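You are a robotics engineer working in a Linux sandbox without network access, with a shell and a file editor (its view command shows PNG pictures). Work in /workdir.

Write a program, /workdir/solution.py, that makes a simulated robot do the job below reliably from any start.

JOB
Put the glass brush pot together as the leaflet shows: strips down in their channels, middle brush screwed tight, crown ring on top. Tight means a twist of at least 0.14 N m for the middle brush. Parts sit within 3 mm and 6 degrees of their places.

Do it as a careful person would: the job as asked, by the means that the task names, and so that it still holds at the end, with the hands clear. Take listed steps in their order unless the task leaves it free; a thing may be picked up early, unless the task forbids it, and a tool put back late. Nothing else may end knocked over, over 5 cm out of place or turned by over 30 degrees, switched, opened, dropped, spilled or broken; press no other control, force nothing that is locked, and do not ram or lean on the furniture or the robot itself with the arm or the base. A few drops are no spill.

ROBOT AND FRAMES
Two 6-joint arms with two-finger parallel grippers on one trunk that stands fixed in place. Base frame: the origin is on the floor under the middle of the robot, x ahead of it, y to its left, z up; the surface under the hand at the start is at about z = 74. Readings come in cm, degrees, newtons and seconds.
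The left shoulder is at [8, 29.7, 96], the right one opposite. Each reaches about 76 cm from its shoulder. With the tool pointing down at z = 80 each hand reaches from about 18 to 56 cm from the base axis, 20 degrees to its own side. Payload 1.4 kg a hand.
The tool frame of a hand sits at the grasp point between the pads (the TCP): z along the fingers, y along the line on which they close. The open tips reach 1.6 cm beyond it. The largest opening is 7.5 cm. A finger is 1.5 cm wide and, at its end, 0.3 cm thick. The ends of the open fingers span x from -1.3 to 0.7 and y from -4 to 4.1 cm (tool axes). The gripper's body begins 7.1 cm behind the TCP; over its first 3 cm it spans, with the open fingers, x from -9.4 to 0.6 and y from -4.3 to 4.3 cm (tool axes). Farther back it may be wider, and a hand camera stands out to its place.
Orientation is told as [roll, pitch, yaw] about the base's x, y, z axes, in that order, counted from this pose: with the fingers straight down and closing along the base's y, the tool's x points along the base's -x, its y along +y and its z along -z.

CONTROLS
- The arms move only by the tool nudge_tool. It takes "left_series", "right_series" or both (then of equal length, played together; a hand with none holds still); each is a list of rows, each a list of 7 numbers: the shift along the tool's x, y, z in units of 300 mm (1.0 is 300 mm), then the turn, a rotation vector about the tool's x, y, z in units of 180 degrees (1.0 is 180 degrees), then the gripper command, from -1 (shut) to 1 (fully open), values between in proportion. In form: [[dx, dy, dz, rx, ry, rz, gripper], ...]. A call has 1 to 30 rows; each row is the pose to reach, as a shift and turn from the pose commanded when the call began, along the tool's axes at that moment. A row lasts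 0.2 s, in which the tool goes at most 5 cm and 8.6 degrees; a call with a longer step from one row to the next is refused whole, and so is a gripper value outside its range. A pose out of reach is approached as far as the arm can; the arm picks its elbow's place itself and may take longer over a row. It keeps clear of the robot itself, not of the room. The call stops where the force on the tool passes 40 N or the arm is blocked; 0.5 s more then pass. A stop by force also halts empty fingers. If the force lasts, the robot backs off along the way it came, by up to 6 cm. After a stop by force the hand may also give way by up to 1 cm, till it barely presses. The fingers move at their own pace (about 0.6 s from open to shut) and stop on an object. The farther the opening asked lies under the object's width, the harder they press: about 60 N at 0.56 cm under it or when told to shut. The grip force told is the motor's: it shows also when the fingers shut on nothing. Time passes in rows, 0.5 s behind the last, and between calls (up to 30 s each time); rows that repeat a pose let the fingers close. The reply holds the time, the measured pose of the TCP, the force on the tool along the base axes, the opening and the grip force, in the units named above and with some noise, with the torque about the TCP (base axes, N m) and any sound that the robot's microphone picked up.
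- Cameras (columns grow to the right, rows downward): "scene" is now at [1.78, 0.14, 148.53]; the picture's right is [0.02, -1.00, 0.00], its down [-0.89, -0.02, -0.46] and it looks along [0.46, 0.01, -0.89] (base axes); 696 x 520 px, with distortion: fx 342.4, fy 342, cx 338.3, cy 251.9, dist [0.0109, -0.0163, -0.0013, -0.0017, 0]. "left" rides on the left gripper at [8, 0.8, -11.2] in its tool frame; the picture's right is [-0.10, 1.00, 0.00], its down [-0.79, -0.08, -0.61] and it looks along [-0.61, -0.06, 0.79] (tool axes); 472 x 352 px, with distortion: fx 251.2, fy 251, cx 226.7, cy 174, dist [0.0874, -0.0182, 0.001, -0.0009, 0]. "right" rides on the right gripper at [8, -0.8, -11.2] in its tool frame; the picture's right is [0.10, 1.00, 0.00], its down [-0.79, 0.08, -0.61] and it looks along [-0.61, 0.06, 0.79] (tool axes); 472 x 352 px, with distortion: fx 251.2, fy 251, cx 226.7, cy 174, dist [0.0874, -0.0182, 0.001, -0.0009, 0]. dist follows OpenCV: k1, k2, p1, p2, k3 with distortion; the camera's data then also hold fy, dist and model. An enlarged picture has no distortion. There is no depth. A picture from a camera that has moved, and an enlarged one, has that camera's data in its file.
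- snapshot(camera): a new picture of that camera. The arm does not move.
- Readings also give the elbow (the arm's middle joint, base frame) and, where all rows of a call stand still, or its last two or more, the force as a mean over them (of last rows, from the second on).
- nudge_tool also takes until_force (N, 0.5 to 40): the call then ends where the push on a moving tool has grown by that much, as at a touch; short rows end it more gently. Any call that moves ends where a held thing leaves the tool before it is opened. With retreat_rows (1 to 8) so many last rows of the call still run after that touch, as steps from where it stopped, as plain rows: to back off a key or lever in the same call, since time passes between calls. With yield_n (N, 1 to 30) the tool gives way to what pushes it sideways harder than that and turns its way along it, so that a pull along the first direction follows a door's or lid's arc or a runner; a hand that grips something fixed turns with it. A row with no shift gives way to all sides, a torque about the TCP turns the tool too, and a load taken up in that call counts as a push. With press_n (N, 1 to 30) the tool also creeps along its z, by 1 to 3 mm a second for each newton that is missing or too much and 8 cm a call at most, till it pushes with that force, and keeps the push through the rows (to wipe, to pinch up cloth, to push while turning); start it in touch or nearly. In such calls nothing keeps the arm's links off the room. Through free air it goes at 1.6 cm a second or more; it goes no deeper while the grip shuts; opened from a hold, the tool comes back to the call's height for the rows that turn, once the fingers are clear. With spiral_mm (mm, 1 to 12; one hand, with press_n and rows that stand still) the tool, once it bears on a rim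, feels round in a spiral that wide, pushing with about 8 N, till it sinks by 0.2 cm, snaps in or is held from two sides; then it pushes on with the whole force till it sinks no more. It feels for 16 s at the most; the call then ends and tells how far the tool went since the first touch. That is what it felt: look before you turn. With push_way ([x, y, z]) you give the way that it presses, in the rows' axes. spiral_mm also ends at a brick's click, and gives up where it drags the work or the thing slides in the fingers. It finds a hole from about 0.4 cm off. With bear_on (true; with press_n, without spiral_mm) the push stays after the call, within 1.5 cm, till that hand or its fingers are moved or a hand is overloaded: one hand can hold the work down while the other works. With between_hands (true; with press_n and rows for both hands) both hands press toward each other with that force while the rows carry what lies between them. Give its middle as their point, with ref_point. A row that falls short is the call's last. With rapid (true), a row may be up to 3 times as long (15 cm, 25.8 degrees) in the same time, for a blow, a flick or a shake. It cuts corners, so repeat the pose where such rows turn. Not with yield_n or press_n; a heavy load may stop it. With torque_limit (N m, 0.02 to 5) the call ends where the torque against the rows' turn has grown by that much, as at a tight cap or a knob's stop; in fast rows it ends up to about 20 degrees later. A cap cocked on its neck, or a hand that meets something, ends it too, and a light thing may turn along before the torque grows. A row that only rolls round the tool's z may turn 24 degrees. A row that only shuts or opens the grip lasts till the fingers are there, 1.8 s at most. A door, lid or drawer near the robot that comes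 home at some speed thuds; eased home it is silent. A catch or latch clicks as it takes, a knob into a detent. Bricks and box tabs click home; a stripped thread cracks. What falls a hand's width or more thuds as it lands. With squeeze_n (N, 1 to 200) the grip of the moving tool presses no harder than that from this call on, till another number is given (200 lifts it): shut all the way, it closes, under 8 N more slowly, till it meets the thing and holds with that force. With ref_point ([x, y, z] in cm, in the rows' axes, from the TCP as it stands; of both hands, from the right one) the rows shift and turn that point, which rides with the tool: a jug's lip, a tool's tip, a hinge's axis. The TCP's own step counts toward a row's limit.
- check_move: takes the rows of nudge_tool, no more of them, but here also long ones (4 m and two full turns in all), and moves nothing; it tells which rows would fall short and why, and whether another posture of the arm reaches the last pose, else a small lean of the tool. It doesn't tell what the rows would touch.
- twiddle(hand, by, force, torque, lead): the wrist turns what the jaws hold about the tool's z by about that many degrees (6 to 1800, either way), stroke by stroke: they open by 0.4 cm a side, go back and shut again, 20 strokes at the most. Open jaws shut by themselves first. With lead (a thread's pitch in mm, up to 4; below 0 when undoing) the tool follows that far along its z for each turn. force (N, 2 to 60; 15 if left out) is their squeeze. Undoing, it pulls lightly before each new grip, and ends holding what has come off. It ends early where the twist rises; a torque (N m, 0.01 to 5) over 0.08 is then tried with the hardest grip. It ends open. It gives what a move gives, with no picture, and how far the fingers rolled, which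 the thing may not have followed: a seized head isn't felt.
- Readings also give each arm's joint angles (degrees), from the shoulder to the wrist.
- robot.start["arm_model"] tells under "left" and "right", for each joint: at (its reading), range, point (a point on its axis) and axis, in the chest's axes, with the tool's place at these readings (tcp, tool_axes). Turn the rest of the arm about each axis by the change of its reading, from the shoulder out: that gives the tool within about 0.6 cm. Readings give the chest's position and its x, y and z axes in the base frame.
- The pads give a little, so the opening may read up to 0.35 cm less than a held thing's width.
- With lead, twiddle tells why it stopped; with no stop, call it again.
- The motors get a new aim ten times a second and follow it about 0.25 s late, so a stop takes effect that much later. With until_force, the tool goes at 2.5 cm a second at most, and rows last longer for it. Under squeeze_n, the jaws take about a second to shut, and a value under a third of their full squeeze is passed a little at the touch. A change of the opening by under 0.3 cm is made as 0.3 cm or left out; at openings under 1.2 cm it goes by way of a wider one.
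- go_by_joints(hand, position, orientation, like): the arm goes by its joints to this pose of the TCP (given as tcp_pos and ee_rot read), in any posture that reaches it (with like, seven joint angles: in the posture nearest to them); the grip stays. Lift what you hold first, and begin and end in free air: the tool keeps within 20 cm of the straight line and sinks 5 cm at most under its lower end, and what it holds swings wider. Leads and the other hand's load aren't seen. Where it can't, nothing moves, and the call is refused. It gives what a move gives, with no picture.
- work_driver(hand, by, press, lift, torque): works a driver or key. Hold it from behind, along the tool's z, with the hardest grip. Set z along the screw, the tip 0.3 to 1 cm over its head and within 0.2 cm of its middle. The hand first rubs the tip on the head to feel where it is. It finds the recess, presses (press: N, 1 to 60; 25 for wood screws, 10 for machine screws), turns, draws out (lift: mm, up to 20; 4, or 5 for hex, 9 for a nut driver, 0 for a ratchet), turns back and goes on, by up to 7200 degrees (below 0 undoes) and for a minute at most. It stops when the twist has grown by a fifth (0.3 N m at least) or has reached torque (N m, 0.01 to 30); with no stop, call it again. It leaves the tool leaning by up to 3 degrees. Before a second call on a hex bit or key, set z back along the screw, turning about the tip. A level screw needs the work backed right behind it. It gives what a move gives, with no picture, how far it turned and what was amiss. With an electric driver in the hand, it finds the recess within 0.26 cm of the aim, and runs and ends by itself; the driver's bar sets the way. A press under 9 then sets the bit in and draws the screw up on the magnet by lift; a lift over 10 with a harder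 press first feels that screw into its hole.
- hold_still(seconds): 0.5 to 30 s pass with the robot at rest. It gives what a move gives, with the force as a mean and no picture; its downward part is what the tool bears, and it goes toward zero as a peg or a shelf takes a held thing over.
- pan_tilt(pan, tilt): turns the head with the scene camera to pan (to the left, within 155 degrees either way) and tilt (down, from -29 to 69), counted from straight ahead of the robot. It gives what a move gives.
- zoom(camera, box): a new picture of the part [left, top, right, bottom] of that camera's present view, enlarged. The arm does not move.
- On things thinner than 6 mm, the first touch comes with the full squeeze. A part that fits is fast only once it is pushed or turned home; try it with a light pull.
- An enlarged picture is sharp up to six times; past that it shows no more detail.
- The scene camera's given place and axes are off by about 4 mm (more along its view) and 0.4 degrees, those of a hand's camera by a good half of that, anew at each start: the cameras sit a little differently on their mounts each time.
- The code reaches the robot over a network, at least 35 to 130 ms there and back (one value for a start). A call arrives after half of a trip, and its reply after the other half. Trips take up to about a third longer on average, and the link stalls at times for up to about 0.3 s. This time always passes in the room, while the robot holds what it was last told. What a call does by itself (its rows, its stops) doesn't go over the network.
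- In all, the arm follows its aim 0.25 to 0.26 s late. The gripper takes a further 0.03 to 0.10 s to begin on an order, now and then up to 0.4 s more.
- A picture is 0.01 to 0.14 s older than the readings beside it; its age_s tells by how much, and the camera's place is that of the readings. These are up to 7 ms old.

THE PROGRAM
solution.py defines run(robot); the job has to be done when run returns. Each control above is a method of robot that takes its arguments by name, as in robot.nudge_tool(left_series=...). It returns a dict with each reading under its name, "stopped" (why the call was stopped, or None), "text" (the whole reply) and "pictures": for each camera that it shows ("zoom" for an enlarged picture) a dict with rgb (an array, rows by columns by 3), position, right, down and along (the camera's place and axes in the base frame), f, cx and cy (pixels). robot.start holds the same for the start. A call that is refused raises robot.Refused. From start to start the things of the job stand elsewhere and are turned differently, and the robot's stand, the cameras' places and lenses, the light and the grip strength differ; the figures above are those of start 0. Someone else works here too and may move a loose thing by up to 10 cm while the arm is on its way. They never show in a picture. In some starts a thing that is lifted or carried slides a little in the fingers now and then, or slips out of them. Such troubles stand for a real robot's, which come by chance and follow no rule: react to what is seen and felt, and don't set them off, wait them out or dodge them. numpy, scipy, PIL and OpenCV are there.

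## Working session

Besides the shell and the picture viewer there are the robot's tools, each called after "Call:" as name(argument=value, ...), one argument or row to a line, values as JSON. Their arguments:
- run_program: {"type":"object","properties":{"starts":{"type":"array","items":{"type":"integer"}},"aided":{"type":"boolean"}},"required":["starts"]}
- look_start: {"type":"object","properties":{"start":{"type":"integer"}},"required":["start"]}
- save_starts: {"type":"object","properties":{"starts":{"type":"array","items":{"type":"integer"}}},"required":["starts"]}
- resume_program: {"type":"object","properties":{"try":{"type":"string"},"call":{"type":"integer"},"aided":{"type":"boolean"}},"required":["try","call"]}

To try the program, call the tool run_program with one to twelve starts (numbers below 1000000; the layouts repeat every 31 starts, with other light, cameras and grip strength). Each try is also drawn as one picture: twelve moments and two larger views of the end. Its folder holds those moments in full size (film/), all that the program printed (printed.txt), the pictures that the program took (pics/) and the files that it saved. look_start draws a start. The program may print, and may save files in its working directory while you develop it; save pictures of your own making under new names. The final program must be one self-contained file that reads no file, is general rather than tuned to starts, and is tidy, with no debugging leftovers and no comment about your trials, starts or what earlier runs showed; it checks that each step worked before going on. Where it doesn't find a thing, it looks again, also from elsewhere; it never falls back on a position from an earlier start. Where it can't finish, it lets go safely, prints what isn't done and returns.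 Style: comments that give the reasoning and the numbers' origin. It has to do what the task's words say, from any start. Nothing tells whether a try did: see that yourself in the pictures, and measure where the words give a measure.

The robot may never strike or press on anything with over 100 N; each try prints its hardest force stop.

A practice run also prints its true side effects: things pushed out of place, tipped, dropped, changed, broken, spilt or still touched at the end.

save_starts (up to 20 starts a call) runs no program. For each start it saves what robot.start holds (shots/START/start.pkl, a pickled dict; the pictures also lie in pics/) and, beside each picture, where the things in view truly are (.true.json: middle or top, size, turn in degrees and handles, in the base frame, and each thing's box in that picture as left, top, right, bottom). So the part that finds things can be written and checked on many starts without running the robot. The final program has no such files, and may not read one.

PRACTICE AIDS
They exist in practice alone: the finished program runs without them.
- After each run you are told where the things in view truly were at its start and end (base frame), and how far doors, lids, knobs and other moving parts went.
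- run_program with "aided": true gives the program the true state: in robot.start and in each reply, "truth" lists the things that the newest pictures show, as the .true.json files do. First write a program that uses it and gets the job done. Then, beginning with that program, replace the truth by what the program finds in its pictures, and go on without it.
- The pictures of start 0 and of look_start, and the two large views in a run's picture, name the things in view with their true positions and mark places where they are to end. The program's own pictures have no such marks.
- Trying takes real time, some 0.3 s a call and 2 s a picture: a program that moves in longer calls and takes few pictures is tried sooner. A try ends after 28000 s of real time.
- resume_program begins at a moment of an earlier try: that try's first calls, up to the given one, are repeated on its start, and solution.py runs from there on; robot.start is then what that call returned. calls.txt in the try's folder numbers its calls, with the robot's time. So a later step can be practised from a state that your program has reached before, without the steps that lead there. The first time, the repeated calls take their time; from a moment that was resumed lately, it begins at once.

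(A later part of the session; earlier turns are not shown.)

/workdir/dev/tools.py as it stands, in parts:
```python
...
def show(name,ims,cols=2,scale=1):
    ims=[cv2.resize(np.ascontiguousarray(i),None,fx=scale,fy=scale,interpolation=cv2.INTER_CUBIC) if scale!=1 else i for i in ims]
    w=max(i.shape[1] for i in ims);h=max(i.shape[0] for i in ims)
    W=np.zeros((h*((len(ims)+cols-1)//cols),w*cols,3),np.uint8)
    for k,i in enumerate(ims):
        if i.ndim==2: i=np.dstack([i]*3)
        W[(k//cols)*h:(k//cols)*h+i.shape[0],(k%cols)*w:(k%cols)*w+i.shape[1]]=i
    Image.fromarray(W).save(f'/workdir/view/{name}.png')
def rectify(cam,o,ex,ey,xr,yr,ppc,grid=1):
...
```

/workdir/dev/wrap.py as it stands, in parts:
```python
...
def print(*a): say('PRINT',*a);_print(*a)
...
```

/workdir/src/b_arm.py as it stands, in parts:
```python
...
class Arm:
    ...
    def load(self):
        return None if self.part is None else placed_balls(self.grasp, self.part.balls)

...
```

```bash
cd /workdir && cat dev/tools.py; cat src/c_vision.py | head -150
```

```text
import sys; sys.path.insert(0,'/workdir/dev')
from base0 import *
from PIL import Image
from scipy.optimize import least_squares
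from scipy.ndimage import map_coordinates
def load(run):
    import glob
    return pickle.load(open(glob.glob(f'/workdir/runs/{run:03d}_*')[0]+'/log.pkl','rb'))
class Cam:
    def __init__(s,p):
        s.p=np.array(p['position'],float);s.R=np.array([p['right'],p['down'],p['along']],float);s.f=p['f'];s.c=np.array([p['cx'],p['cy']]);s.rgb=p['rgb']
        u,_,vt=np.linalg.svd(s.R);s.R=u@vt
    def proj(s,P):
        d=(np.asarray(P)-s.p)@s.R.T;return d[...,:2]/d[...,2:]*s.f+s.c
    def ray(s,uv):
        uv=np.asarray(uv,float);d=np.concatenate([(uv-s.c)/s.f,np.ones(uv.shape[:-1]+(1,))],-1)@s.R;return d/np.linalg.norm(d,axis=-1,keepdims=True)
    def onz(s,uv,z):
        d=s.ray(uv);return s.p+d*((z-s.p[2])/d[...,2:])
def show(name,ims,cols=2,scale=1):
    ims=[cv2.resize(np.ascontiguousarray(i),None,fx=scale,fy=scale,interpolation=cv2.INTER_CUBIC) if scale!=1 else i for i in ims]
    w=max(i.shape[1] for i in ims);h=max(i.shape[0] for i in ims)
    W=np.zeros((h*((len(ims)+cols-1)//cols),w*cols,3),np.uint8)
    for k,i in enumerate(ims):
        if i.ndim==2: i=np.dstack([i]*3)
        W[(k//cols)*h:(k//cols)*h+i.shape[0],(k%cols)*w:(k%cols)*w+i.shape[1]]=i
    Image.fromarray(W).save(f'/workdir/view/{name}.png')
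def rectify(cam,o,ex,ey,xr,yr,ppc,grid=1):
    xs=np.arange(xr[0],xr[1],1/ppc);ys=np.arange(yr[1],yr[0],-1/ppc)
    P=np.array(o)+xs[None,:,None]*np.array(ex)+ys[:,None,None]*np.array(ey)
    uv=cam.proj(P).astype(np.float32);im=cv2.remap(cam.rgb,uv[...,0],uv[...,1],cv2.INTER_CUBIC)
    if grid:
        o2=im.copy()
        for x in np.arange(np.ceil(xr[0]/grid)*grid,xr[1],grid):
            u=int(round((x-xr[0])*ppc));cv2.line(o2,(u,0),(u,im.shape[0]),(255,255,0),1);cv2.putText(im,f'{x:g}',(u+2,12),0,.4,(255,255,0))
        for y in np.arange(np.ceil(yr[0]/grid)*grid,yr[1],grid):
            v=int(round((yr[1]-y)*ppc));cv2.line(o2,(0,v),(im.shape[1],v),(255,255,0),1);cv2.putText(im,f'{y:g}',(2,v-2),0,.4,(255,255,0))
        im=cv2.addWeighted(im,.7,o2,.3,0)
    return im
import json,glob
def pics(run,start='*'):
    out=[]
    for f in sorted(glob.glob(f'/workdir/runs/{run:03d}_start{start}/pics/*.png')):
        p=json.load(open(f[:-4]+'.json'));p['rgb']=np.array(Image.open(f).convert('RGB'));p['file']=f;out.append(p)
    return out
def survey(s):
    return pickle.load(open(f'/workdir/runs/{9 if s<11 else 10:03d}_start{s}/log.pkl','rb'))

# ---------------------------------------------------------------- pictures and model fitting

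def camera_pose(data):
    axes = Rotation.from_matrix(np.array([data["right"], data["down"], data["along"]]).T).as_matrix()
    return frame(axes, data["position"])


def white_balance(rgb):
    """Factors that take out a camera's colour cast: most of the room is grey."""
    pixels = np.reshape(rgb, (-1, 3)).astype(float)
    grey = pixels.mean(1, keepdims=True)
    plain = (np.ptp(pixels, axis=1) < 0.25 * grey[:, 0]) & (grey[:, 0] > 50) & (grey[:, 0] < 235)
    return np.median(grey[plain] / pixels[plain], 0) if plain.sum() > 100 else np.ones(3)


class Picture:
    """An enlarged (hence undistorted) picture, with the camera's best known pose."""

    def __init__(self, data, pose, balance, blockers):
        self.rgb = cv2.GaussianBlur(np.float32(data["rgb"] * balance), (0, 0), 0.7)
        self.focal, self.centre = data["f"], np.array([data["cx"], data["cy"]])
        self.size = np.array(self.rgb.shape[1::-1])
        self.pose = pose
        self.blockers = blockers  # balls of the robot that may stand in the view
        self.lowest = 0.0         # what lies lower counts as hidden
        self.joints = self.play = None  # of the arm that carries the camera
        self.maps = {}

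    @property
    def eye(self):
        return self.pose[:3, 3]

    def project(self, points):
        local = (points - self.eye) @ self.pose[:3, :3]
        return local[..., :2] / np.maximum(local[..., 2:], 1e-3) * self.focal + self.centre

    def rays(self, pixels):
        flat = (np.asarray(pixels, float) - self.centre) / self.focal
        return np.concatenate([flat, np.ones_like(flat[..., :1])], -1) @ self.pose[:3, :3].T

    def at_height(self, pixels, z):
        """Where the pixels' sight lines come down to that height."""
        rays = self.rays(pixels)
        return self.eye + rays * (z - self.eye[2]) / np.minimum(rays[..., 2:], -1e-3)

    def scale(self, point):
        """Pixels per cm at that point."""
        return self.focal / max((point - self.eye) @ self.pose[:3, 2], 3.0)

    def shows(self, points):
        pixels = self.project(points)
        inside = ((pixels > 3) & (pixels < self.size - 4)).all(-1)
        return inside & (points[:, Z] > self.lowest) & ~blocked(self.eye, points, self.blockers)

    def hidden(self):
        """The pixels that the robot covers."""
        mask = np.zeros(self.rgb.shape[:2], np.uint8)
        for ball in self.blockers:
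            if (ball[:3] - self.eye) @ self.pose[:3, 2] > ball[3] + 1.5:
                centre = np.clip(self.project(ball[:3]), -1e4, 1e4).astype(int)
                cv2.circle(mask, tuple(centre.tolist()), int(ball[3] * self.scale(ball[:3])), 1, -1)
        return mask > 0

    def map(self, colour):
        if colour not in self.maps:
            self.maps[colour] = colour(self.rgb).astype(np.float32)
        return self.maps[colour]


def blocked(eye, points, balls):
    """Which points do the balls hide from the eye? Those of the camera's own housing don't count."""
    reach = length(points - eye)[:, None]
    middles = balls[:, :3] - eye
    along = (points - eye) / reach @ middles.T
    aside = (middles ** 2).sum(1) - along ** 2
    return ((aside < balls[:, 3] ** 2) & (along > balls[:, 3] + 1.5) & (along < reach)).any(1)


def sample(image, pixels):
    pixels = pixels.astype(np.float32)
    return cv2.remap(image, pixels[..., 0], pixels[..., 1], cv2.INTER_LINEAR, borderMode=cv2.BORDER_REPLICATE)


def ramp(values, low, high):
    return np.clip((values - low) / (high - low), 0, 1)


# Colour maps, 0 to 1. They are ratios, so shade and exposure matter little; the lower ends lie
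# above what the brown trays and the grey table reach under a colour cast.

def redness(rgb):
    red, green = rgb[..., 0], np.maximum(rgb[..., 1], rgb[..., 2])
    glossy = ramp(red - green, 42, 75) * (rgb[..., 1] < 1.25 * rgb[..., 2])
    return np.maximum(ramp((red - green) / (red + green + 20), 0.17, 0.40), glossy)


def tealness(rgb):
    green = np.minimum(rgb[..., 1], rgb[..., 2] * 1.15)
    return ramp((green - rgb[..., 0]) / (green + rgb[..., 0] + 20), 0.08, 0.2) * (rgb[..., 2] < 1.35 * rgb[..., 1])


def brownness(rgb):
    red, green, blue = np.moveaxis(rgb, -1, 0)
    return ramp((red - blue) / (red + blue + 10), 0.10, 0.17) * (1 - redness(rgb)) * (red > 1.15 * green)


def yellowness(rgb):
    yellow = np.minimum(rgb[..., 0], rgb[..., 1] * 1.25)
    return ramp((yellow - rgb[..., 2]) / (yellow + rgb[..., 2] + 30), 0.2, 0.36)


def blueness(rgb):
    return ramp((rgb[..., 2] - rgb[..., 0]) / (rgb[..., 2] + rgb[..., 0] + 20), 0.12, 0.25) * (
        rgb[..., 2] > 1.2 * rgb[..., 1])


def blackness(rgb):
    return ramp(rgb.max(-1), 75, 35)


def bushiness(rgb):
    """Black, with the gaps between the middle brush's tufts filled: about 10 px in an enlarged picture of it."""
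    return cv2.morphologyEx(blackness(rgb), cv2.MORPH_CLOSE, cv2.getStructuringElement(cv2.MORPH_ELLIPSE, (19, 19)))


def brightness(rgb):
    return rgb.min(-1) / 255


def whiteness(rgb):
    return ramp(rgb.min(-1), 140, 190)


def bristliness(rgb):
    """White bristles on a light table differ from it only by their fine light and dark lines."""
    grey = rgb.mean(-1)
    plain = ramp(np.ptp(rgb, axis=-1) / (grey + 20), 0.3, 0.2)
    lines = abs(grey - cv2.GaussianBlur(grey, (0, 0), 1.6)) / (grey + 30) * cv2.erode(plain, np.ones((5, 5)))
    lines = cv2.GaussianBlur(lines, (0, 0), 2.5)
    grain = np.percentile(lines[plain > 0.9], 25) if (plain > 0.9).any() else 0
    return ramp(lines - 1.5 * grain, 0.002, 0.013) * plain


def lit_teal(rgb):
    """The pot's top faces catch more light than its walls."""
    return tealness(rgb) * rgb[..., 1] / 200


class Solid:
```

```bash
cd /workdir && cat shots/18/pics/000_scene.true.json | head -c 1500; echo; cat shots/18/pics/000_scene.json; ls runs/022_start80/pics | head -12; cat runs/022_start80/pics/002_zoom.json 2>/dev/null; head -8 runs/022_start80/calls.txt
```

```text
{"time_s": 0.0, "things": [{"name": "brush pot", "centre": [57.1, -11.0, 82.1], "size": [17.6, 17.6, 16.3], "yaw": -164.0, "tilt": 0, "foot_top_z": [74.0, 90.3], "box": [306, 233, 367, 310]}, {"name": "brush strip", "centre": [67.4, 26.8, 75.5], "size": [2.4, 3.4, 13.0], "yaw": -5.0, "tilt": 90, "foot_top_z": [74.2, 76.9], "box": [180, 261, 227, 278]}, {"name": "brush strip", "centre": [44.2, 24.9, 75.5], "size": [2.4, 3.4, 13.0], "yaw": -14.0, "tilt": 90, "foot_top_z": [74.2, 76.9], "box": [176, 334, 231, 350]}, {"name": "brush strip", "centre": [37.4, 21.7, 75.1], "size": [2.4, 3.4, 13.0], "yaw": 173.0, "tilt": 90, "foot_top_z": [73.8, 76.5], "box":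 [183, 356, 243, 379]}, {"name": "brush strip", "centre": [43.1, 8.2, 75.6], "size": [2.4, 3.4, 13.0], "yaw": -87.0, "tilt": 95, "foot_top_z": [73.6, 77.7], "box": [255, 314, 285, 362]}, {"name": "brush strip", "centre": [55.6, 19.1, 75.5], "size": [2.4, 3.4, 13.0], "yaw": 168.0, "tilt": 90, "foot_top_z": [74.2, 76.9], "box": [202, 292, 253, 307]}, {"name": "brush strip", "centre": [65.9, 3.4, 75.1], "size": [2.4, 3.4, 13.0], "yaw": -26.0, "tilt": 90, "foot_top_z": [73.8, 76.5], "box": [265, 255, 307, 272]}, {"name": "crown ring", "centre": [52.3, -51.7, 75.9], "size": [16.6, 16.6, 3.1], "yaw": -90.0, "tilt": 0, "foot_top_z": [74.4, 77.5], "box": [447, 257, 505, 300]}, {"name": "middle brush", "centre": [48.1, -34.4, 76.5], "size": [5.2, 4.9, 15.4], "yaw": 94.0, "tilt": 90, "foot_top_z": [74.0, 78.9], "box": [412, 268, 447, 320]}
{"position": [3.22, -1.35, 150.35], "right": [-0.1707, -0.9853, 0.0], "down": [-0.7359, 0.1275, -0.665], "along": [0.6552, -0.1135, -0.7468], "f": 321.1, "cx": 338.3, "cy": 251.9, "fy": 320.7, "dist": [0.0109, -0.0163, -0.0013, -0.0017, 0], "model": "radial", "age_s": 0.083}000_left.json
000_left.png
000_right.json
000_right.png
000_scene.json
000_scene.png
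004_scene.json
004_scene.png
005_zoom.json
005_zoom.png
006_zoom.json
006_zoom.png
1 2.0 s nudge_tool
2 3.8 s nudge_tool
3 5.0 s pan_tilt
4 5.1 s snapshot
5 5.2 s zoom
6 5.3 s zoom
7 5.7 s zoom
8 6.2 s zoom
```

```bash
cd /workdir && cat > dev/v_tables.py <<'E'
from dev.lib import *
import json,re,os
from PIL import Image
from dev.tools import Cam,rectify
ims=[]
for lay in range(21):
    runs=[r for r in sorted(os.listdir('runs')) if int(r.split('start')[1])%31==lay and r[:3]>='015']
    r=runs[-1]
    fs=sorted(glob.glob(f'runs/{r}/pics/*_scene.png'));f=fs[1]
    p=json.load(open(f[:-4]+'.json'));p['rgb']=np.array(Image.open(f).convert('RGB'))
    im=rectify(Cam(p),(0,0,74),(0,-1,0),(1,0,0),(-85,85),(10,105),3,10)
    T=json.load(open(f'shots/{lay}/pics/000_scene.true.json'))['things']
    d={t['name']:t for t in T}
    cv2.putText(im,str(lay),(30,40),0,1,(255,0,0),2)
    ims.append(im)
    print(lay,r,{k:(v['centre'][:2],v['yaw']) for k,v in d.items() if k not in('brush strip','crown ring','middle brush')})
show('a',ims[:12],3);show('b',ims[12:],3)
E
./py dev/v_tables.py
```

```text
0 022_start62 {'brush pot': ([41.4, 1.9], 83.0), 'strip tray': ([42.6, 26.8], -84.0)}
1 022_start63 {'brush pot': ([52.2, -15.3], -172.0), 'ring tray': ([49.6, -43.1], -89.0)}
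2 022_start64 {'brush pot': ([52.2, -20.4], -88.0), 'strip tray': ([48.5, 14.0], -102.0)}
3 021_start34 {'brush pot': ([47.1, 0.8], 101.0), 'ring tray': ([46.7, -25.5], -88.0), 'strip tray': ([45.6, 31.9], -82.0)}
4 021_start35 {'brush pot': ([39.5, -0.6], 86.0), 'strip tray': ([40.1, 36.0], -84.0), 'ring tray': ([35.9, -31.4], -92.0), 'brush pot leaflet': ([65.3, -6.0], -100.0)}
5 021_start36 {'brush pot': ([44.5, -0.5], -1.0), 'strip tray': ([48.7, 25.8], -107.0)}
6 022_start68 {'brush pot': ([43.2, -0.9], -155.0), 'strip tray': ([48.5, 29.0], -90.0), 'ring tray': ([52.2, -29.0], -78.0)}
7 022_start69 {'brush pot': ([54.6, -1.1], -118.0), 'strip tray': ([46.1, 34.5], -90.0), 'ring tray': ([47.6, -30.5], -99.0)}
8 021_start39 {'brush pot': ([45.5, -13.2], -55.0), 'strip tray': ([43.4, 15.8], -85.0), 'ring tray': ([42.5, -43.9], -74.0)}
9 021_start40 {'brush pot': ([49.3, -6.0], 160.0)}
10 022_start72 {'brush pot': ([45.7, -13.4], -7.0), 'strip tray': ([41.5, 23.2], -96.0), 'ring tray': ([46.2, -43.2], -90.0)}
11 021_start42 {'brush pot': ([52.0, -6.1], -4.0), 'strip tray': ([43.5, 24.0], -90.0), 'ring tray': ([43.5, -39.0], -90.0)}
12 021_start43 {'brush pot': ([59.8, -6.8], 55.0), 'strip tray': ([54.7, 23.4], -89.0)}
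13 022_start75 {'brush pot': ([45.6, -14.4], 6.0), 'strip tray': ([38.5, 14.0], -90.0), 'brush pot leaflet': ([67.3, -18.6], -91.0)}
14 022_start76 {'brush pot': ([50.4, -8.3], -122.0), 'ring tray': ([50.6, -39.8], -101.0), 'strip tray': ([52.8, 27.9], -72.0)}
15 022_start77 {'brush pot': ([41.5, -11.6], 86.0), 'strip tray': ([47.3, 26.2], -98.0)}
16 022_start78 {'brush pot': ([57.8, -6.0], 119.0), 'ring tray': ([51.6, -34.9], -105.0), 'strip tray': ([53.5, 29.0], -90.0)}
17 021_start48 {'brush pot': ([50.7, -14.7], -171.0), 'strip tray': ([51.6, 18.2], -103.0), 'ring tray': ([53.0, -47.2], -94.0)}
18 022_start80 {'brush pot': ([57.1, -11.0], -164.0), 'strip tray': ([55.5, 23.4], -90.0)}
19 022_start81 {'brush pot': ([41.6, -5.6], -179.0), 'strip tray': ([43.5, 29.0], -90.0), 'ring tray': ([43.5, -34.0], -90.0)}
20 021_start51 {'brush pot': ([50.0, -12.1], -20.0), 'strip tray': ([48.2, 19.4], -95.0)}
```

View /workdir/view/a.png

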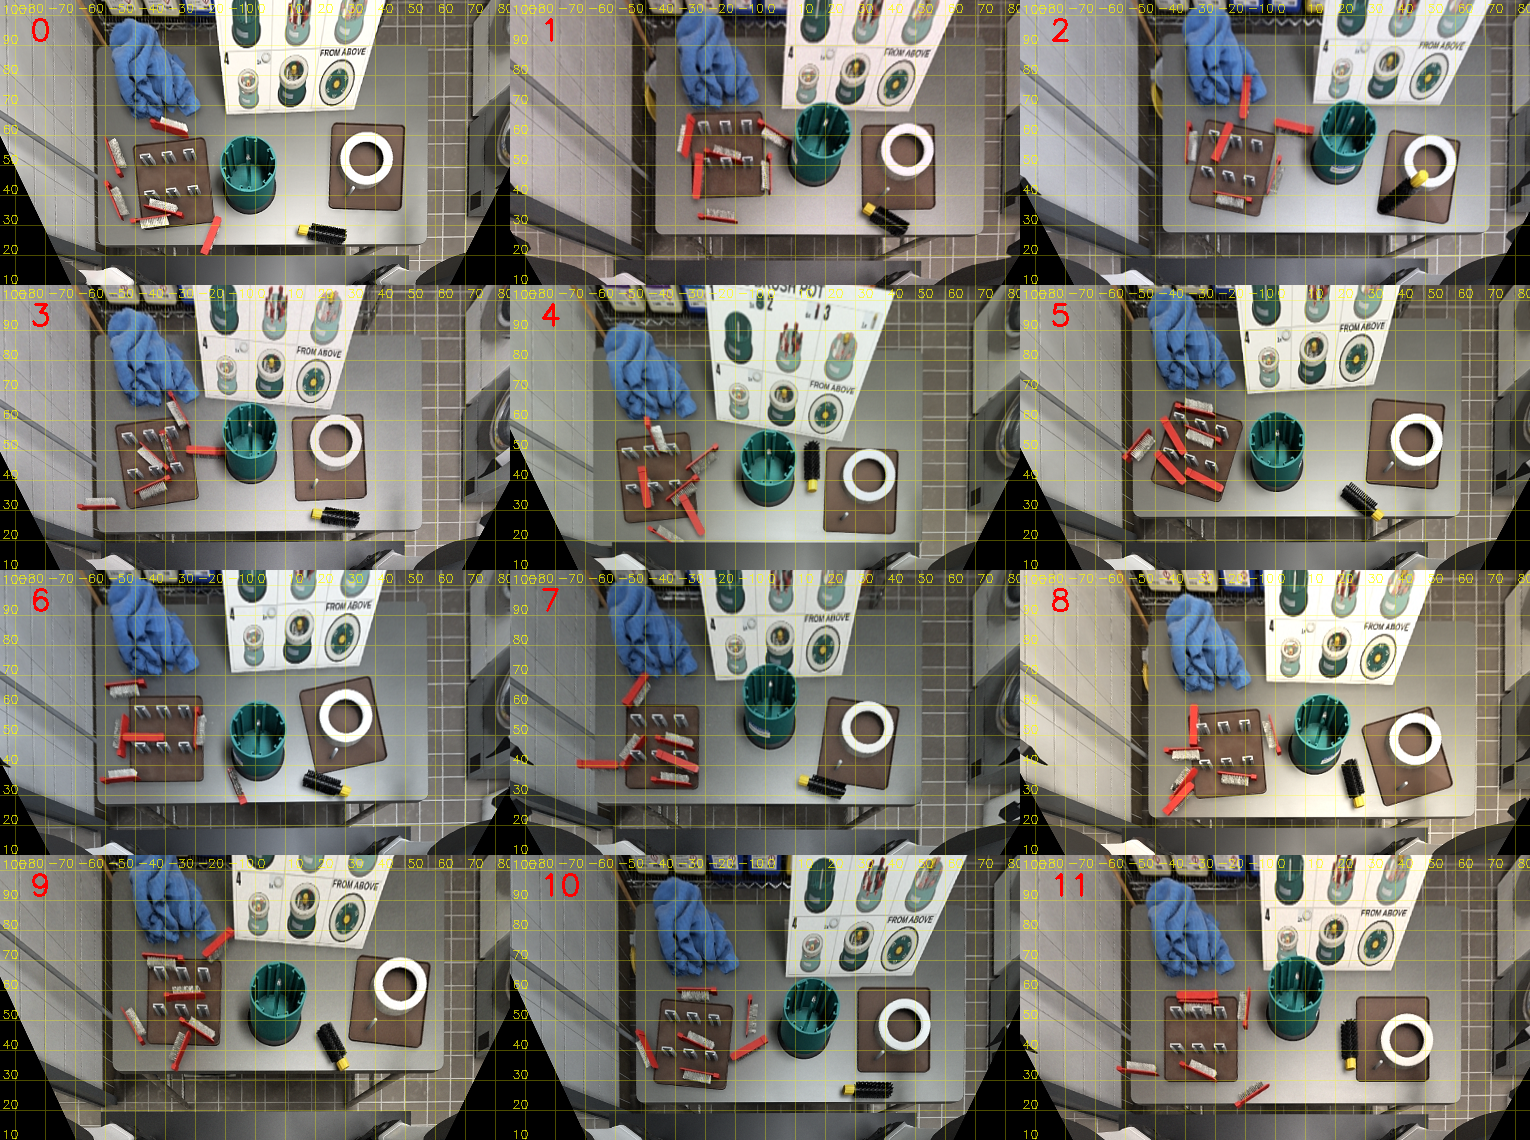

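View /workdir/view/b.png

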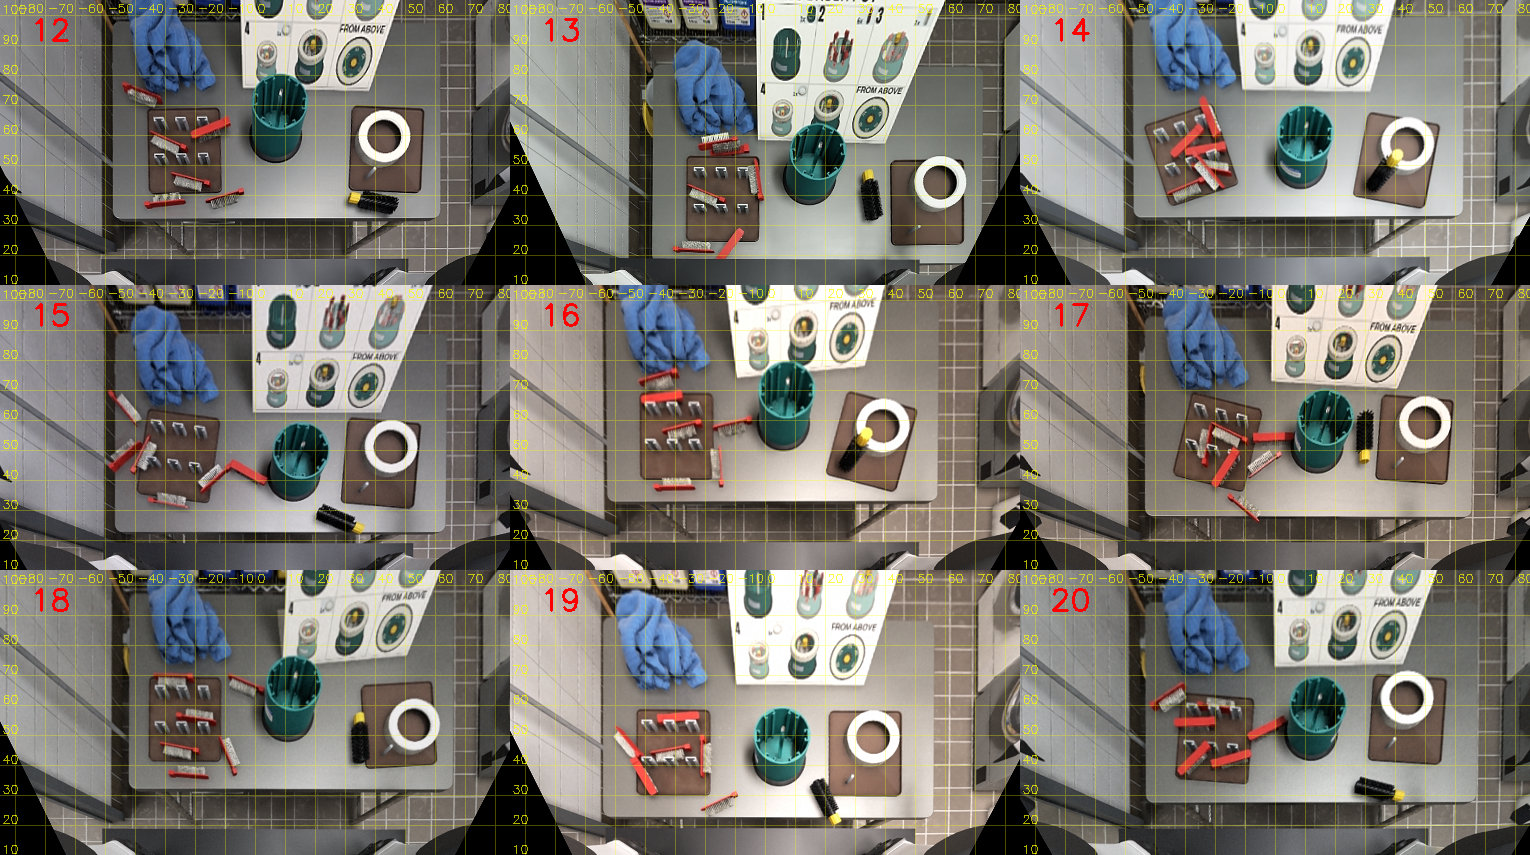

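```bash
cd /workdir && cp -r src src_bak5 && cat src/d_parts.py | sed -n 1,283p
```

```text
# ---------------------------------------------------------------- the things, measured on enlarged pictures

ALL_ROUND = spin(Z, np.arange(0, 360, 10))


def flat_outline(eye, points, normals):
    """Outline of a level face, from its edge points and the directions out of the face."""
    outward = unit(np.cross(np.cross(normals, UP), points - eye))
    return points, outward * np.sign((outward * normals).sum(1))[:, None]


def circle(radius, z, angles):
    """Edge points of a level circle; a radius below zero makes it a hole's edge."""
    around = spin(Z, angles)[:, :3, 0]
    return around * abs(radius) + z * UP, around * np.sign(radius)


class Pot:
    """Origin in the middle of the rim, x toward one of the six channels."""
    RIM = TABLE + 13.0
    SLOT = 6.75    # radius of a channel's slot, which is 0.5 deep and 2.5 wide
    FLOOR = -11.2  # on which strips and brush come to stand
    POST = 3.3     # top of the post
    KNOB = 4.2     # top of the middle brush, once it is in
    grain = 0.09
    blocks = [tube(6.2, 7.8, -13, 0), tube(-8.8, 8.8, -13, FLOOR), tube(-0.6, 0.6, FLOOR, POST)]

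    def __init__(self):
        edges = [circle(7.8, 0, np.arange(0, 60, 3.0)), circle(-7.4, 0, np.linspace(15, 45, 10))]
        # Half a channel's top face, as (from, to, outward, points): the slot's back and side,
        # the lip's two faces and end, and the channel's outer side.
        for start, end, normal, count in [
                ((7.0, 0.15), (7.0, 1.05), (-1, 0), 4), ((6.68, 1.25), (6.9, 1.25), (0, -1), 2),
                ((6.2, 0.98), (6.2, 1.42), (-1, 0), 3), ((6.5, 0.95), (6.5, 1.12), (1, 0), 2),
                ((6.37, 0.8), (6.37, 0.8), (0, -1), 1), ((6.35, 1.56), (7.05, 1.56), (0, 1), 4)]:
            points = np.c_[np.linspace(start, end, count), np.zeros(count)]
            normals = np.tile((*normal, 0), (count, 1))
            edges += [(points * (1, side, 1), normals * (1, side, 1)) for side in (1, -1)]
        six = spin(Z, np.arange(0, 360, 60))
        self.edges = [placed(six, np.vstack(column)).reshape(-1, 3) for column in zip(*edges)]
        self.rim = circle(7.8, 0, np.arange(0, 360, 30))[0]
        self.corners = tube(0, 7.8, self.FLOOR, 0).corners()

    def outline(self, eye):
        return [(lit_teal, *flat_outline(eye, *self.edges))]


class Grips:
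    """Ways to hold a part: the tool's poses in the part's frame, the widths held, and what speaks against each.

    A pinch is (frame, width, cost): the fingers close along the frame's y, and lean about it.
    """

    def __init__(self, part, pinches, leans):
        # The fingertips, whose middle is at x = -0.1, pass the pinched spot by 0.7 or, where that is too deep, 0.35.
        poses, widths, costs = map(np.array, zip(*[
            (spot @ spin(Y, lean) @ TOOL_DOWN @ spin(Z, flip) @ shift(0.1, 0, past - FINGERTIP), width, cost + more)
            for spot, width, cost in pinches for lean in leans for flip in (0, 180)
            for past, more in ((0.7, 0), (0.35, 1))]))
        shut, wide = (room(part.blocks, placed_balls(poses, hand_balls(widths + more)), -np.inf) for more in (0.3, 2.0))
        # The open fingers arrive up to 0.4 off, and mustn't then come down on the part itself.
        free = (shut > 0) & (wide > 0.35)
        self.poses, self.widths, self.costs = poses[free], widths[free], (costs + 4 * np.maximum(0.6 - wide, 0))[free]

    @cached_property
    def partners(self):
        """Which two grips two hands can have at once, roughly: every fifth ball stands for the hand."""
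        hands = placed_balls(self.poses, hand_balls(self.widths + 2.4)[:, ::5]).astype(np.float32)
        return np.array([ball_gap(hand, hands) > 2.2 for hand in hands])


def rolled_pinches(blocks, z, rolls, cost):
    """Pinches across the blocks at that z, with the hand rolled against their faces.

    One pad then meets an edge, and the other finger's tip a face. The deeper and narrower, the surer.
    """
    section = np.vstack([np.stack(np.meshgrid(*np.linspace(block.low, block.high, 21).T[:2], [z]), -1).reshape(-1, 3)
                         for block in blocks])
    for roll in rolls:
        x, y, _ = placed(spin(Z, -roll), section).T
        edge = max(x[y.argmin()], x[y.argmax()])
        for depth in (0.3, 0.9):
            met = y[x > edge - depth - 0.7]
            middle, width = (met.min() + met.max()) / 2, np.ptp(met)
            yield spin(Z, roll) @ shift(edge - depth, middle, z), width, cost + width - 2 * depth


class Part:
    """A thing that is searched for and may be gripped.

    Shape and looks:
      blocks, balls  its shape as an obstacle, and as a load
      skins          its colours
      rests          the attitudes that it may be found in
      strides        how far a search for it steps (cm and rad, along its own axes)
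      faint          a likeness under this (square cm) is no sign of it
      clear          the share of its outline that a clear view bears out
    Putting it in:
      seats          its places in the pot's frame
      entry, drop    how far above a seat it meets the pot, and may be let go
      capture        how far aside (x, y) it may be and is still led in by its chamfers
      astray         so far aside, it has gone past its place
      watched_from   the elevations from which it is best seen going in
      leeway, proud  the spread in which it is looked for in a seat, and how far it may stand out
    """
    count = 1
    floor = TABLE + 0.2  # between the bare table and a tray's floor
    headings = (0, 360)
    grain = 0.09             # how closely its outline follows the model's
    twins = ()               # other poses, in its own frame, in which it looks much the same
    turns = np.eye(4)[None]  # turns about its z that make no difference

    def __init__(self):
        self.corners = np.vstack([block.corners() for block in self.blocks])
        self.corners = self.corners[ConvexHull(self.corners).vertices]
        self.middle = (self.corners.min(0) + self.corners.max(0)) / 2

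    def apart(self, pose, other):
        """By how many cm two poses of the part differ, at the corner where it is most."""
        corners = self.corners * ((0, 0, 1) if len(self.turns) > 1 else 1)
        return length(placed(pose, corners) - placed(other, corners)).max()


class Strip(Part):
    """Origin at the blade's tip, z toward the head, x along the bristles."""
    name, count = "strip", 6
    BLADE = Block((-0.2, -1.2, 0), (0.2, 1.2, 11.4))
    HEAD = Block((-0.52, -1.17, 11.38), (0.74, 1.17, 13.0))
    BRISTLES = Block((0.25, -0.95, 1.7), (2.9, 0.95, 10.1))
    blocks = [BLADE, HEAD, BRISTLES]
    balls = np.vstack([beads((0, y, 0.5), (0, y, 10.5), 0.5, 9) for y in (-0.7, 0.7)] + [
        beads((0.15, -0.5, 12.2), (0.15, 0.5, 12.2), 0.85, 2), beads((1.8, 0, 2.7), (1.8, 0, 9.1), 1.2, 5)])
    # On either edge, on its bristles or its back, propped up half way between, or upright.
    rests = np.concatenate([spin(Y, 90) @ spin(Z, [0, 0, 0, 90, 90, 90, 270, 270, 270, 180, 45, 135, 225, 315]),
                            spin(Y, 20) @ spin(Z, [0, 90, 180, 270])])
    strides = np.array([0.3, 0.3, 1.2, 0.07, 0.07, 0.3])
    twins = [shift(z=13.0) @ spin(X, 180), spin(Z, 90), spin(Z, -90)]
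    seats = spin(Z, np.arange(0, 360, 60)) @ shift(Pot.SLOT, 0, Pot.FLOOR) @ spin(Z, 180)
    # The blade's tip is tapered to 0.18 by 1.7; half of what that leaves in the slot is kept in reserve.
    entry, drop, capture, astray = -Pot.FLOOR, 6.0, (0.08, 0.18), (0.42, 1.3)
    leeway, proud = spread((0.05, 0.05, 1.5), 0.3), 0.25  # the task allows 0.3
    faint, clear, watched_from = 3.0, 0.9, (25, 50)

    def __init__(self):
        super().__init__()
        tip = Block((-0.09, -0.85, 0), (0.09, 0.85, 0.01)).corners()[::2]
        self.solids = [Solid(np.vstack([tip, Block((-0.2, -1.2, 0.8), (0.2, 1.2, 11.4)).corners()])),
                       Solid(self.HEAD.corners())]
        self.tufts = Solid(np.vstack([Block((0.21, -0.75, 1.7), (0.3, 0.75, 10.1)).corners()[[0, 1, 4, 5]],
                                      Block((2.8, -1.15, 1.5), (2.9, 1.15, 10.2)).corners()]))
        self.skins = [Skin(redness, [self.BLADE, self.HEAD], 0.95, screen=self.BRISTLES),
                      Skin(bristliness, [self.BRISTLES], 1.4, worth=0.5, screen=self.BLADE)]
        # By the head, either way; else by the blade's edges, or by its back and the bristles' ends.
        pinches = [(shift(0.11, 0, 12.25) @ spin(Z, 90), 1.3, 0.0), (shift(0.11, 0, 12.25), 2.4, 0.0)]
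        for z in (9.0, 6.0, 3.0):
            pinches += [(shift(z=z), 2.4, 1.0), (shift(1.35, 0, z) @ spin(Z, 90), 3.1, 2.0)]
        self.grips = Grips(self, pinches, np.arange(-180, 180, 15))
        # Far out, a hand has to slant outward, and so can't close squarely on a strip that lies across its way.
        rolls = [roll for roll in np.arange(0, 360, 7.5) if roll % 90]
        pinches = [*rolled_pinches([self.HEAD], 12.25, rolls, 0.0),
                   *rolled_pinches([self.BLADE], 0.25, [roll for roll in rolls if 30 <= roll % 180 <= 150], 1.0)]
        for z in (8.5, 3.5):
            pinches += rolled_pinches([self.BLADE, self.BRISTLES], z, rolls, 0.0)
        self.rough_grips = Grips(self, pinches, np.arange(45, 136, 15))

    def squared(self, grip, gap):
        """A rough grip once the fingers have rolled the strip flat to their pads; their gap tells which way."""
        axis = Y if 1.6 < gap < 2.5 else X
        spot, closing = placed(grip, [(0, 0, 1.0)])[0], grip[:3, Y]
        squared = turn_onto(closing, np.eye(3)[axis] * np.sign(closing[axis]), spot) @ grip
        squared[axis, 3] = 1.35 if gap > 2.5 else 0.0
        return squared

    def outline(self, eye):
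        return [(redness, *joint_outline(eye, self.solids, [self.tufts]))]


class Brush(Part):
    """Origin at the mouth of its bore, z toward the knob."""
    name, turns = "middle brush", ALL_ROUND
    KNOB, STEM, BRISTLES = tube(-1.52, 1.52, 12.4, 15.4), tube(-1.15, 1.15, 0, 12.4), tube(-2.52, 2.52, 0.7, 11.3)
    blocks = [KNOB, STEM, BRISTLES]
    balls = np.vstack([beads((0, 0, 2.5), (0, 0, 9.7), 2.6, 4), [(0, 0, 1.0, 1.1), (0, 0, 13.9, 1.7)]])
    rests = spin(Y, [90, 90, 0])
    strides = np.array([0.5, 0.5, 0.7, 0.12, 0.12, 0.0])
    THREAD = 0.4  # it comes to rest this far above its seat, and is screwed the rest of the way
    seats = ALL_ROUND @ shift(z=Pot.FLOOR)
    entry, drop, capture, astray = Pot.POST - Pot.FLOOR, 4.0, (0.15, 0.15), (1.1, 1.1)
    leeway, proud = spread((0.05, 0.05, 1.0), 0.2), 2 * THREAD
    faint, clear, grain, watched_from = 12.0, 0.6, 0.25, (5, 30)

    def __init__(self):
        super().__init__()
        self.knob, self.stem, self.bristles = (Solid(block.corners()) for block in self.blocks)
        self.skins = [Skin(yellowness, [self.KNOB], 1.0, worth=3.0), Skin(blackness, [self.BRISTLES], 1.6)]
        knob, leans = [(shift(z=14.0), 3.0, 0.0)], np.arange(0, 136, 15)
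        self.knob_grips = Grips(self, knob, leans)
        # Where the knob is out of reach, its stiff bristles will do.
        self.grips = Grips(self, knob + [(shift(z=z), 5.0, 6.0) for z in (9.5, 6.0, 3.0)], leans)

    def outline(self, eye):
        return [(yellowness, *joint_outline(eye, [self.knob], [self.bristles, self.stem])),
                (bushiness, *joint_outline(eye, [self.stem, self.bristles], [self.knob]))]


class Ring(Part):
    """Origin in the middle of its top face."""
    name, turns = "crown ring", ALL_ROUND
    blocks = [tube(5.4, 8.3, -3.1, 0)]
    balls = np.c_[circle(6.85, -1.55, np.arange(0, 360, 15))[0], np.full(24, 1.6)]
    rests = np.eye(4)[None]
    floor = TABLE + 0.4
    strides = np.array([1.5, 1.5, 0.0, 0.0, 0.0, 0.0])
    seats = ALL_ROUND @ shift(z=2.25)  # on the strips' heads
    entry, drop, capture, astray = 2.6, 0.0, (0.15, 0.15), (0.6, 0.6)
    leeway, proud = spread((0.3, 0.3, 0.6), (3, 3, 1)), 0.5
    faint, clear, watched_from = 25.0, 0.8, (25, 50)

    def __init__(self):
        super().__init__()
        # Its section as (radius, z): up the skirt, over the top with its two chamfers, and into the hole.
        section = np.array([(8.27, -3.07), (8.34, -0.33), (8.09, 0), (5.69, 0), (5.49, -0.45)])
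        faces = np.vstack([(0, -1), unit(np.diff(section, axis=0)[:, ::-1] * (1, -1)), (0, -1)])
        self.edges = [placed(spin(Z, np.arange(0, 360, 3)), np.insert(rows, Y, 0, 1)).reshape(-1, 3)
                      for rows in (section, faces[:-1], faces[1:])]
        self.skins = [Skin(whiteness, [tube(5.6, 8.1, -0.01, 0)], 1.2),
                      Skin(whiteness, [tube(3.5, 5.0, -0.31, -0.3), tube(8.7, 9.5, -0.31, -0.3)], 1.5, worth=-0.7)]
        # By its wall. Far out a hand has to lean a lot, and its inner finger then bears on a chord, off the tip.
        pinches = [(shift(6.85, 0, -0.9) @ spin(Z, 90) @ spin(Y, lean), 2.9, 0.0) for lean in range(-30, 31, 10)]
        pinches += [(shift(6.8, -0.5 * np.sign(lean), -0.9) @ spin(Z, 90) @ spin(Y, lean), 3.0, 2.0)
                    for lean in (-50, -40, 40, 50)]
        self.grips = Grips(self, pinches, [0])

    def outline(self, eye):
        points, before, after = self.edges
        on = ((eye - points) * before).sum(1) * ((eye - points) * after).sum(1) < 0
        outward = unit(np.cross(np.cross(points, UP), points - eye))
        outward *= np.sign((outward * (before + after)).sum(1))[:, None]
        return [(brightness, points[on], outward[on])]


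class Tray(Part):
    """Origin on the table under its middle; y is its longer way, on which the fittings stand."""
    rests = np.eye(4)[None]
    strides = np.array([2.0, 2.0, 0.0, 0.0, 0.0, 0.15])

    def __init__(self, fittings):
        floor = Block((-12, -14, 0), (12, 14, 0.4))
        rims = [Block((-12, y - 0.3, 0), (12, y + 0.3, 0.9)) for y in (-13.7, 13.7)]
        rims += [Block((x - 0.3, -14, 0), (x + 0.3, 14, 0.9)) for x in (-11.7, 11.7)]
        self.blocks = [floor] + rims + fittings
        self.fittings = fittings
        super().__init__()
        self.rim = Solid(Block((-12, -14, 0.2), (12, 14, 0.7)).corners(), 0.6)
        self.skins = [Skin(brownness, [Block((-12, -14, 0.5), (12, 14, 0.51))], 2.0),
                      Skin(bristliness, fittings, 1.2, worth=3.0)]

    def outline(self, eye):
        return [(brownness, *self.rim.outline(eye))]


class Leaflet(Part):
    """A white board that leans back; origin in the middle of its foot, y away from the reader."""
    LEAN = spin(X, -27.5)
    blocks = [Block((-21, 0, 0), (21, 0.5, 29.7)).at(LEAN)]
    rests = np.eye(4)[None]
    headings = (-130, -50)
    strides = np.array([3.0, 3.0, 0.0, 0.0, 0.0, 0.1])

    def __init__(self):
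        super().__init__()
        beside = [Block((-21, 0, -3), (21, 0.01, -0.5)), Block((-24, 0, 0), (-21.5, 0.01, 15)),
                  Block((21.5, 0, 0), (24, 0.01, 15))]
        self.skins = [Skin(whiteness, self.blocks, 2.0),
                      Skin(whiteness, [block.at(self.LEAN) for block in beside], 2.0, worth=-1.0)]


POT, STRIP, BRUSH, RING, LEAFLET = Pot(), Strip(), Brush(), Ring(), Leaflet()
# One tray has three pairs of holders for strips, the other a peg for the middle brush.
STRIP_TRAY = Tray([Block((x - 1.6, y - 0.6, 0.4), (x + 1.6, y + 0.6, 4.4))
                   for x in (-6.9, 0, 6.9) for y in (-3.7, 7.8)])
RING_TRAY = Tray([Block((-6.5, -9.9, 0.4), (-5.5, -8.9, 5.4))])
```

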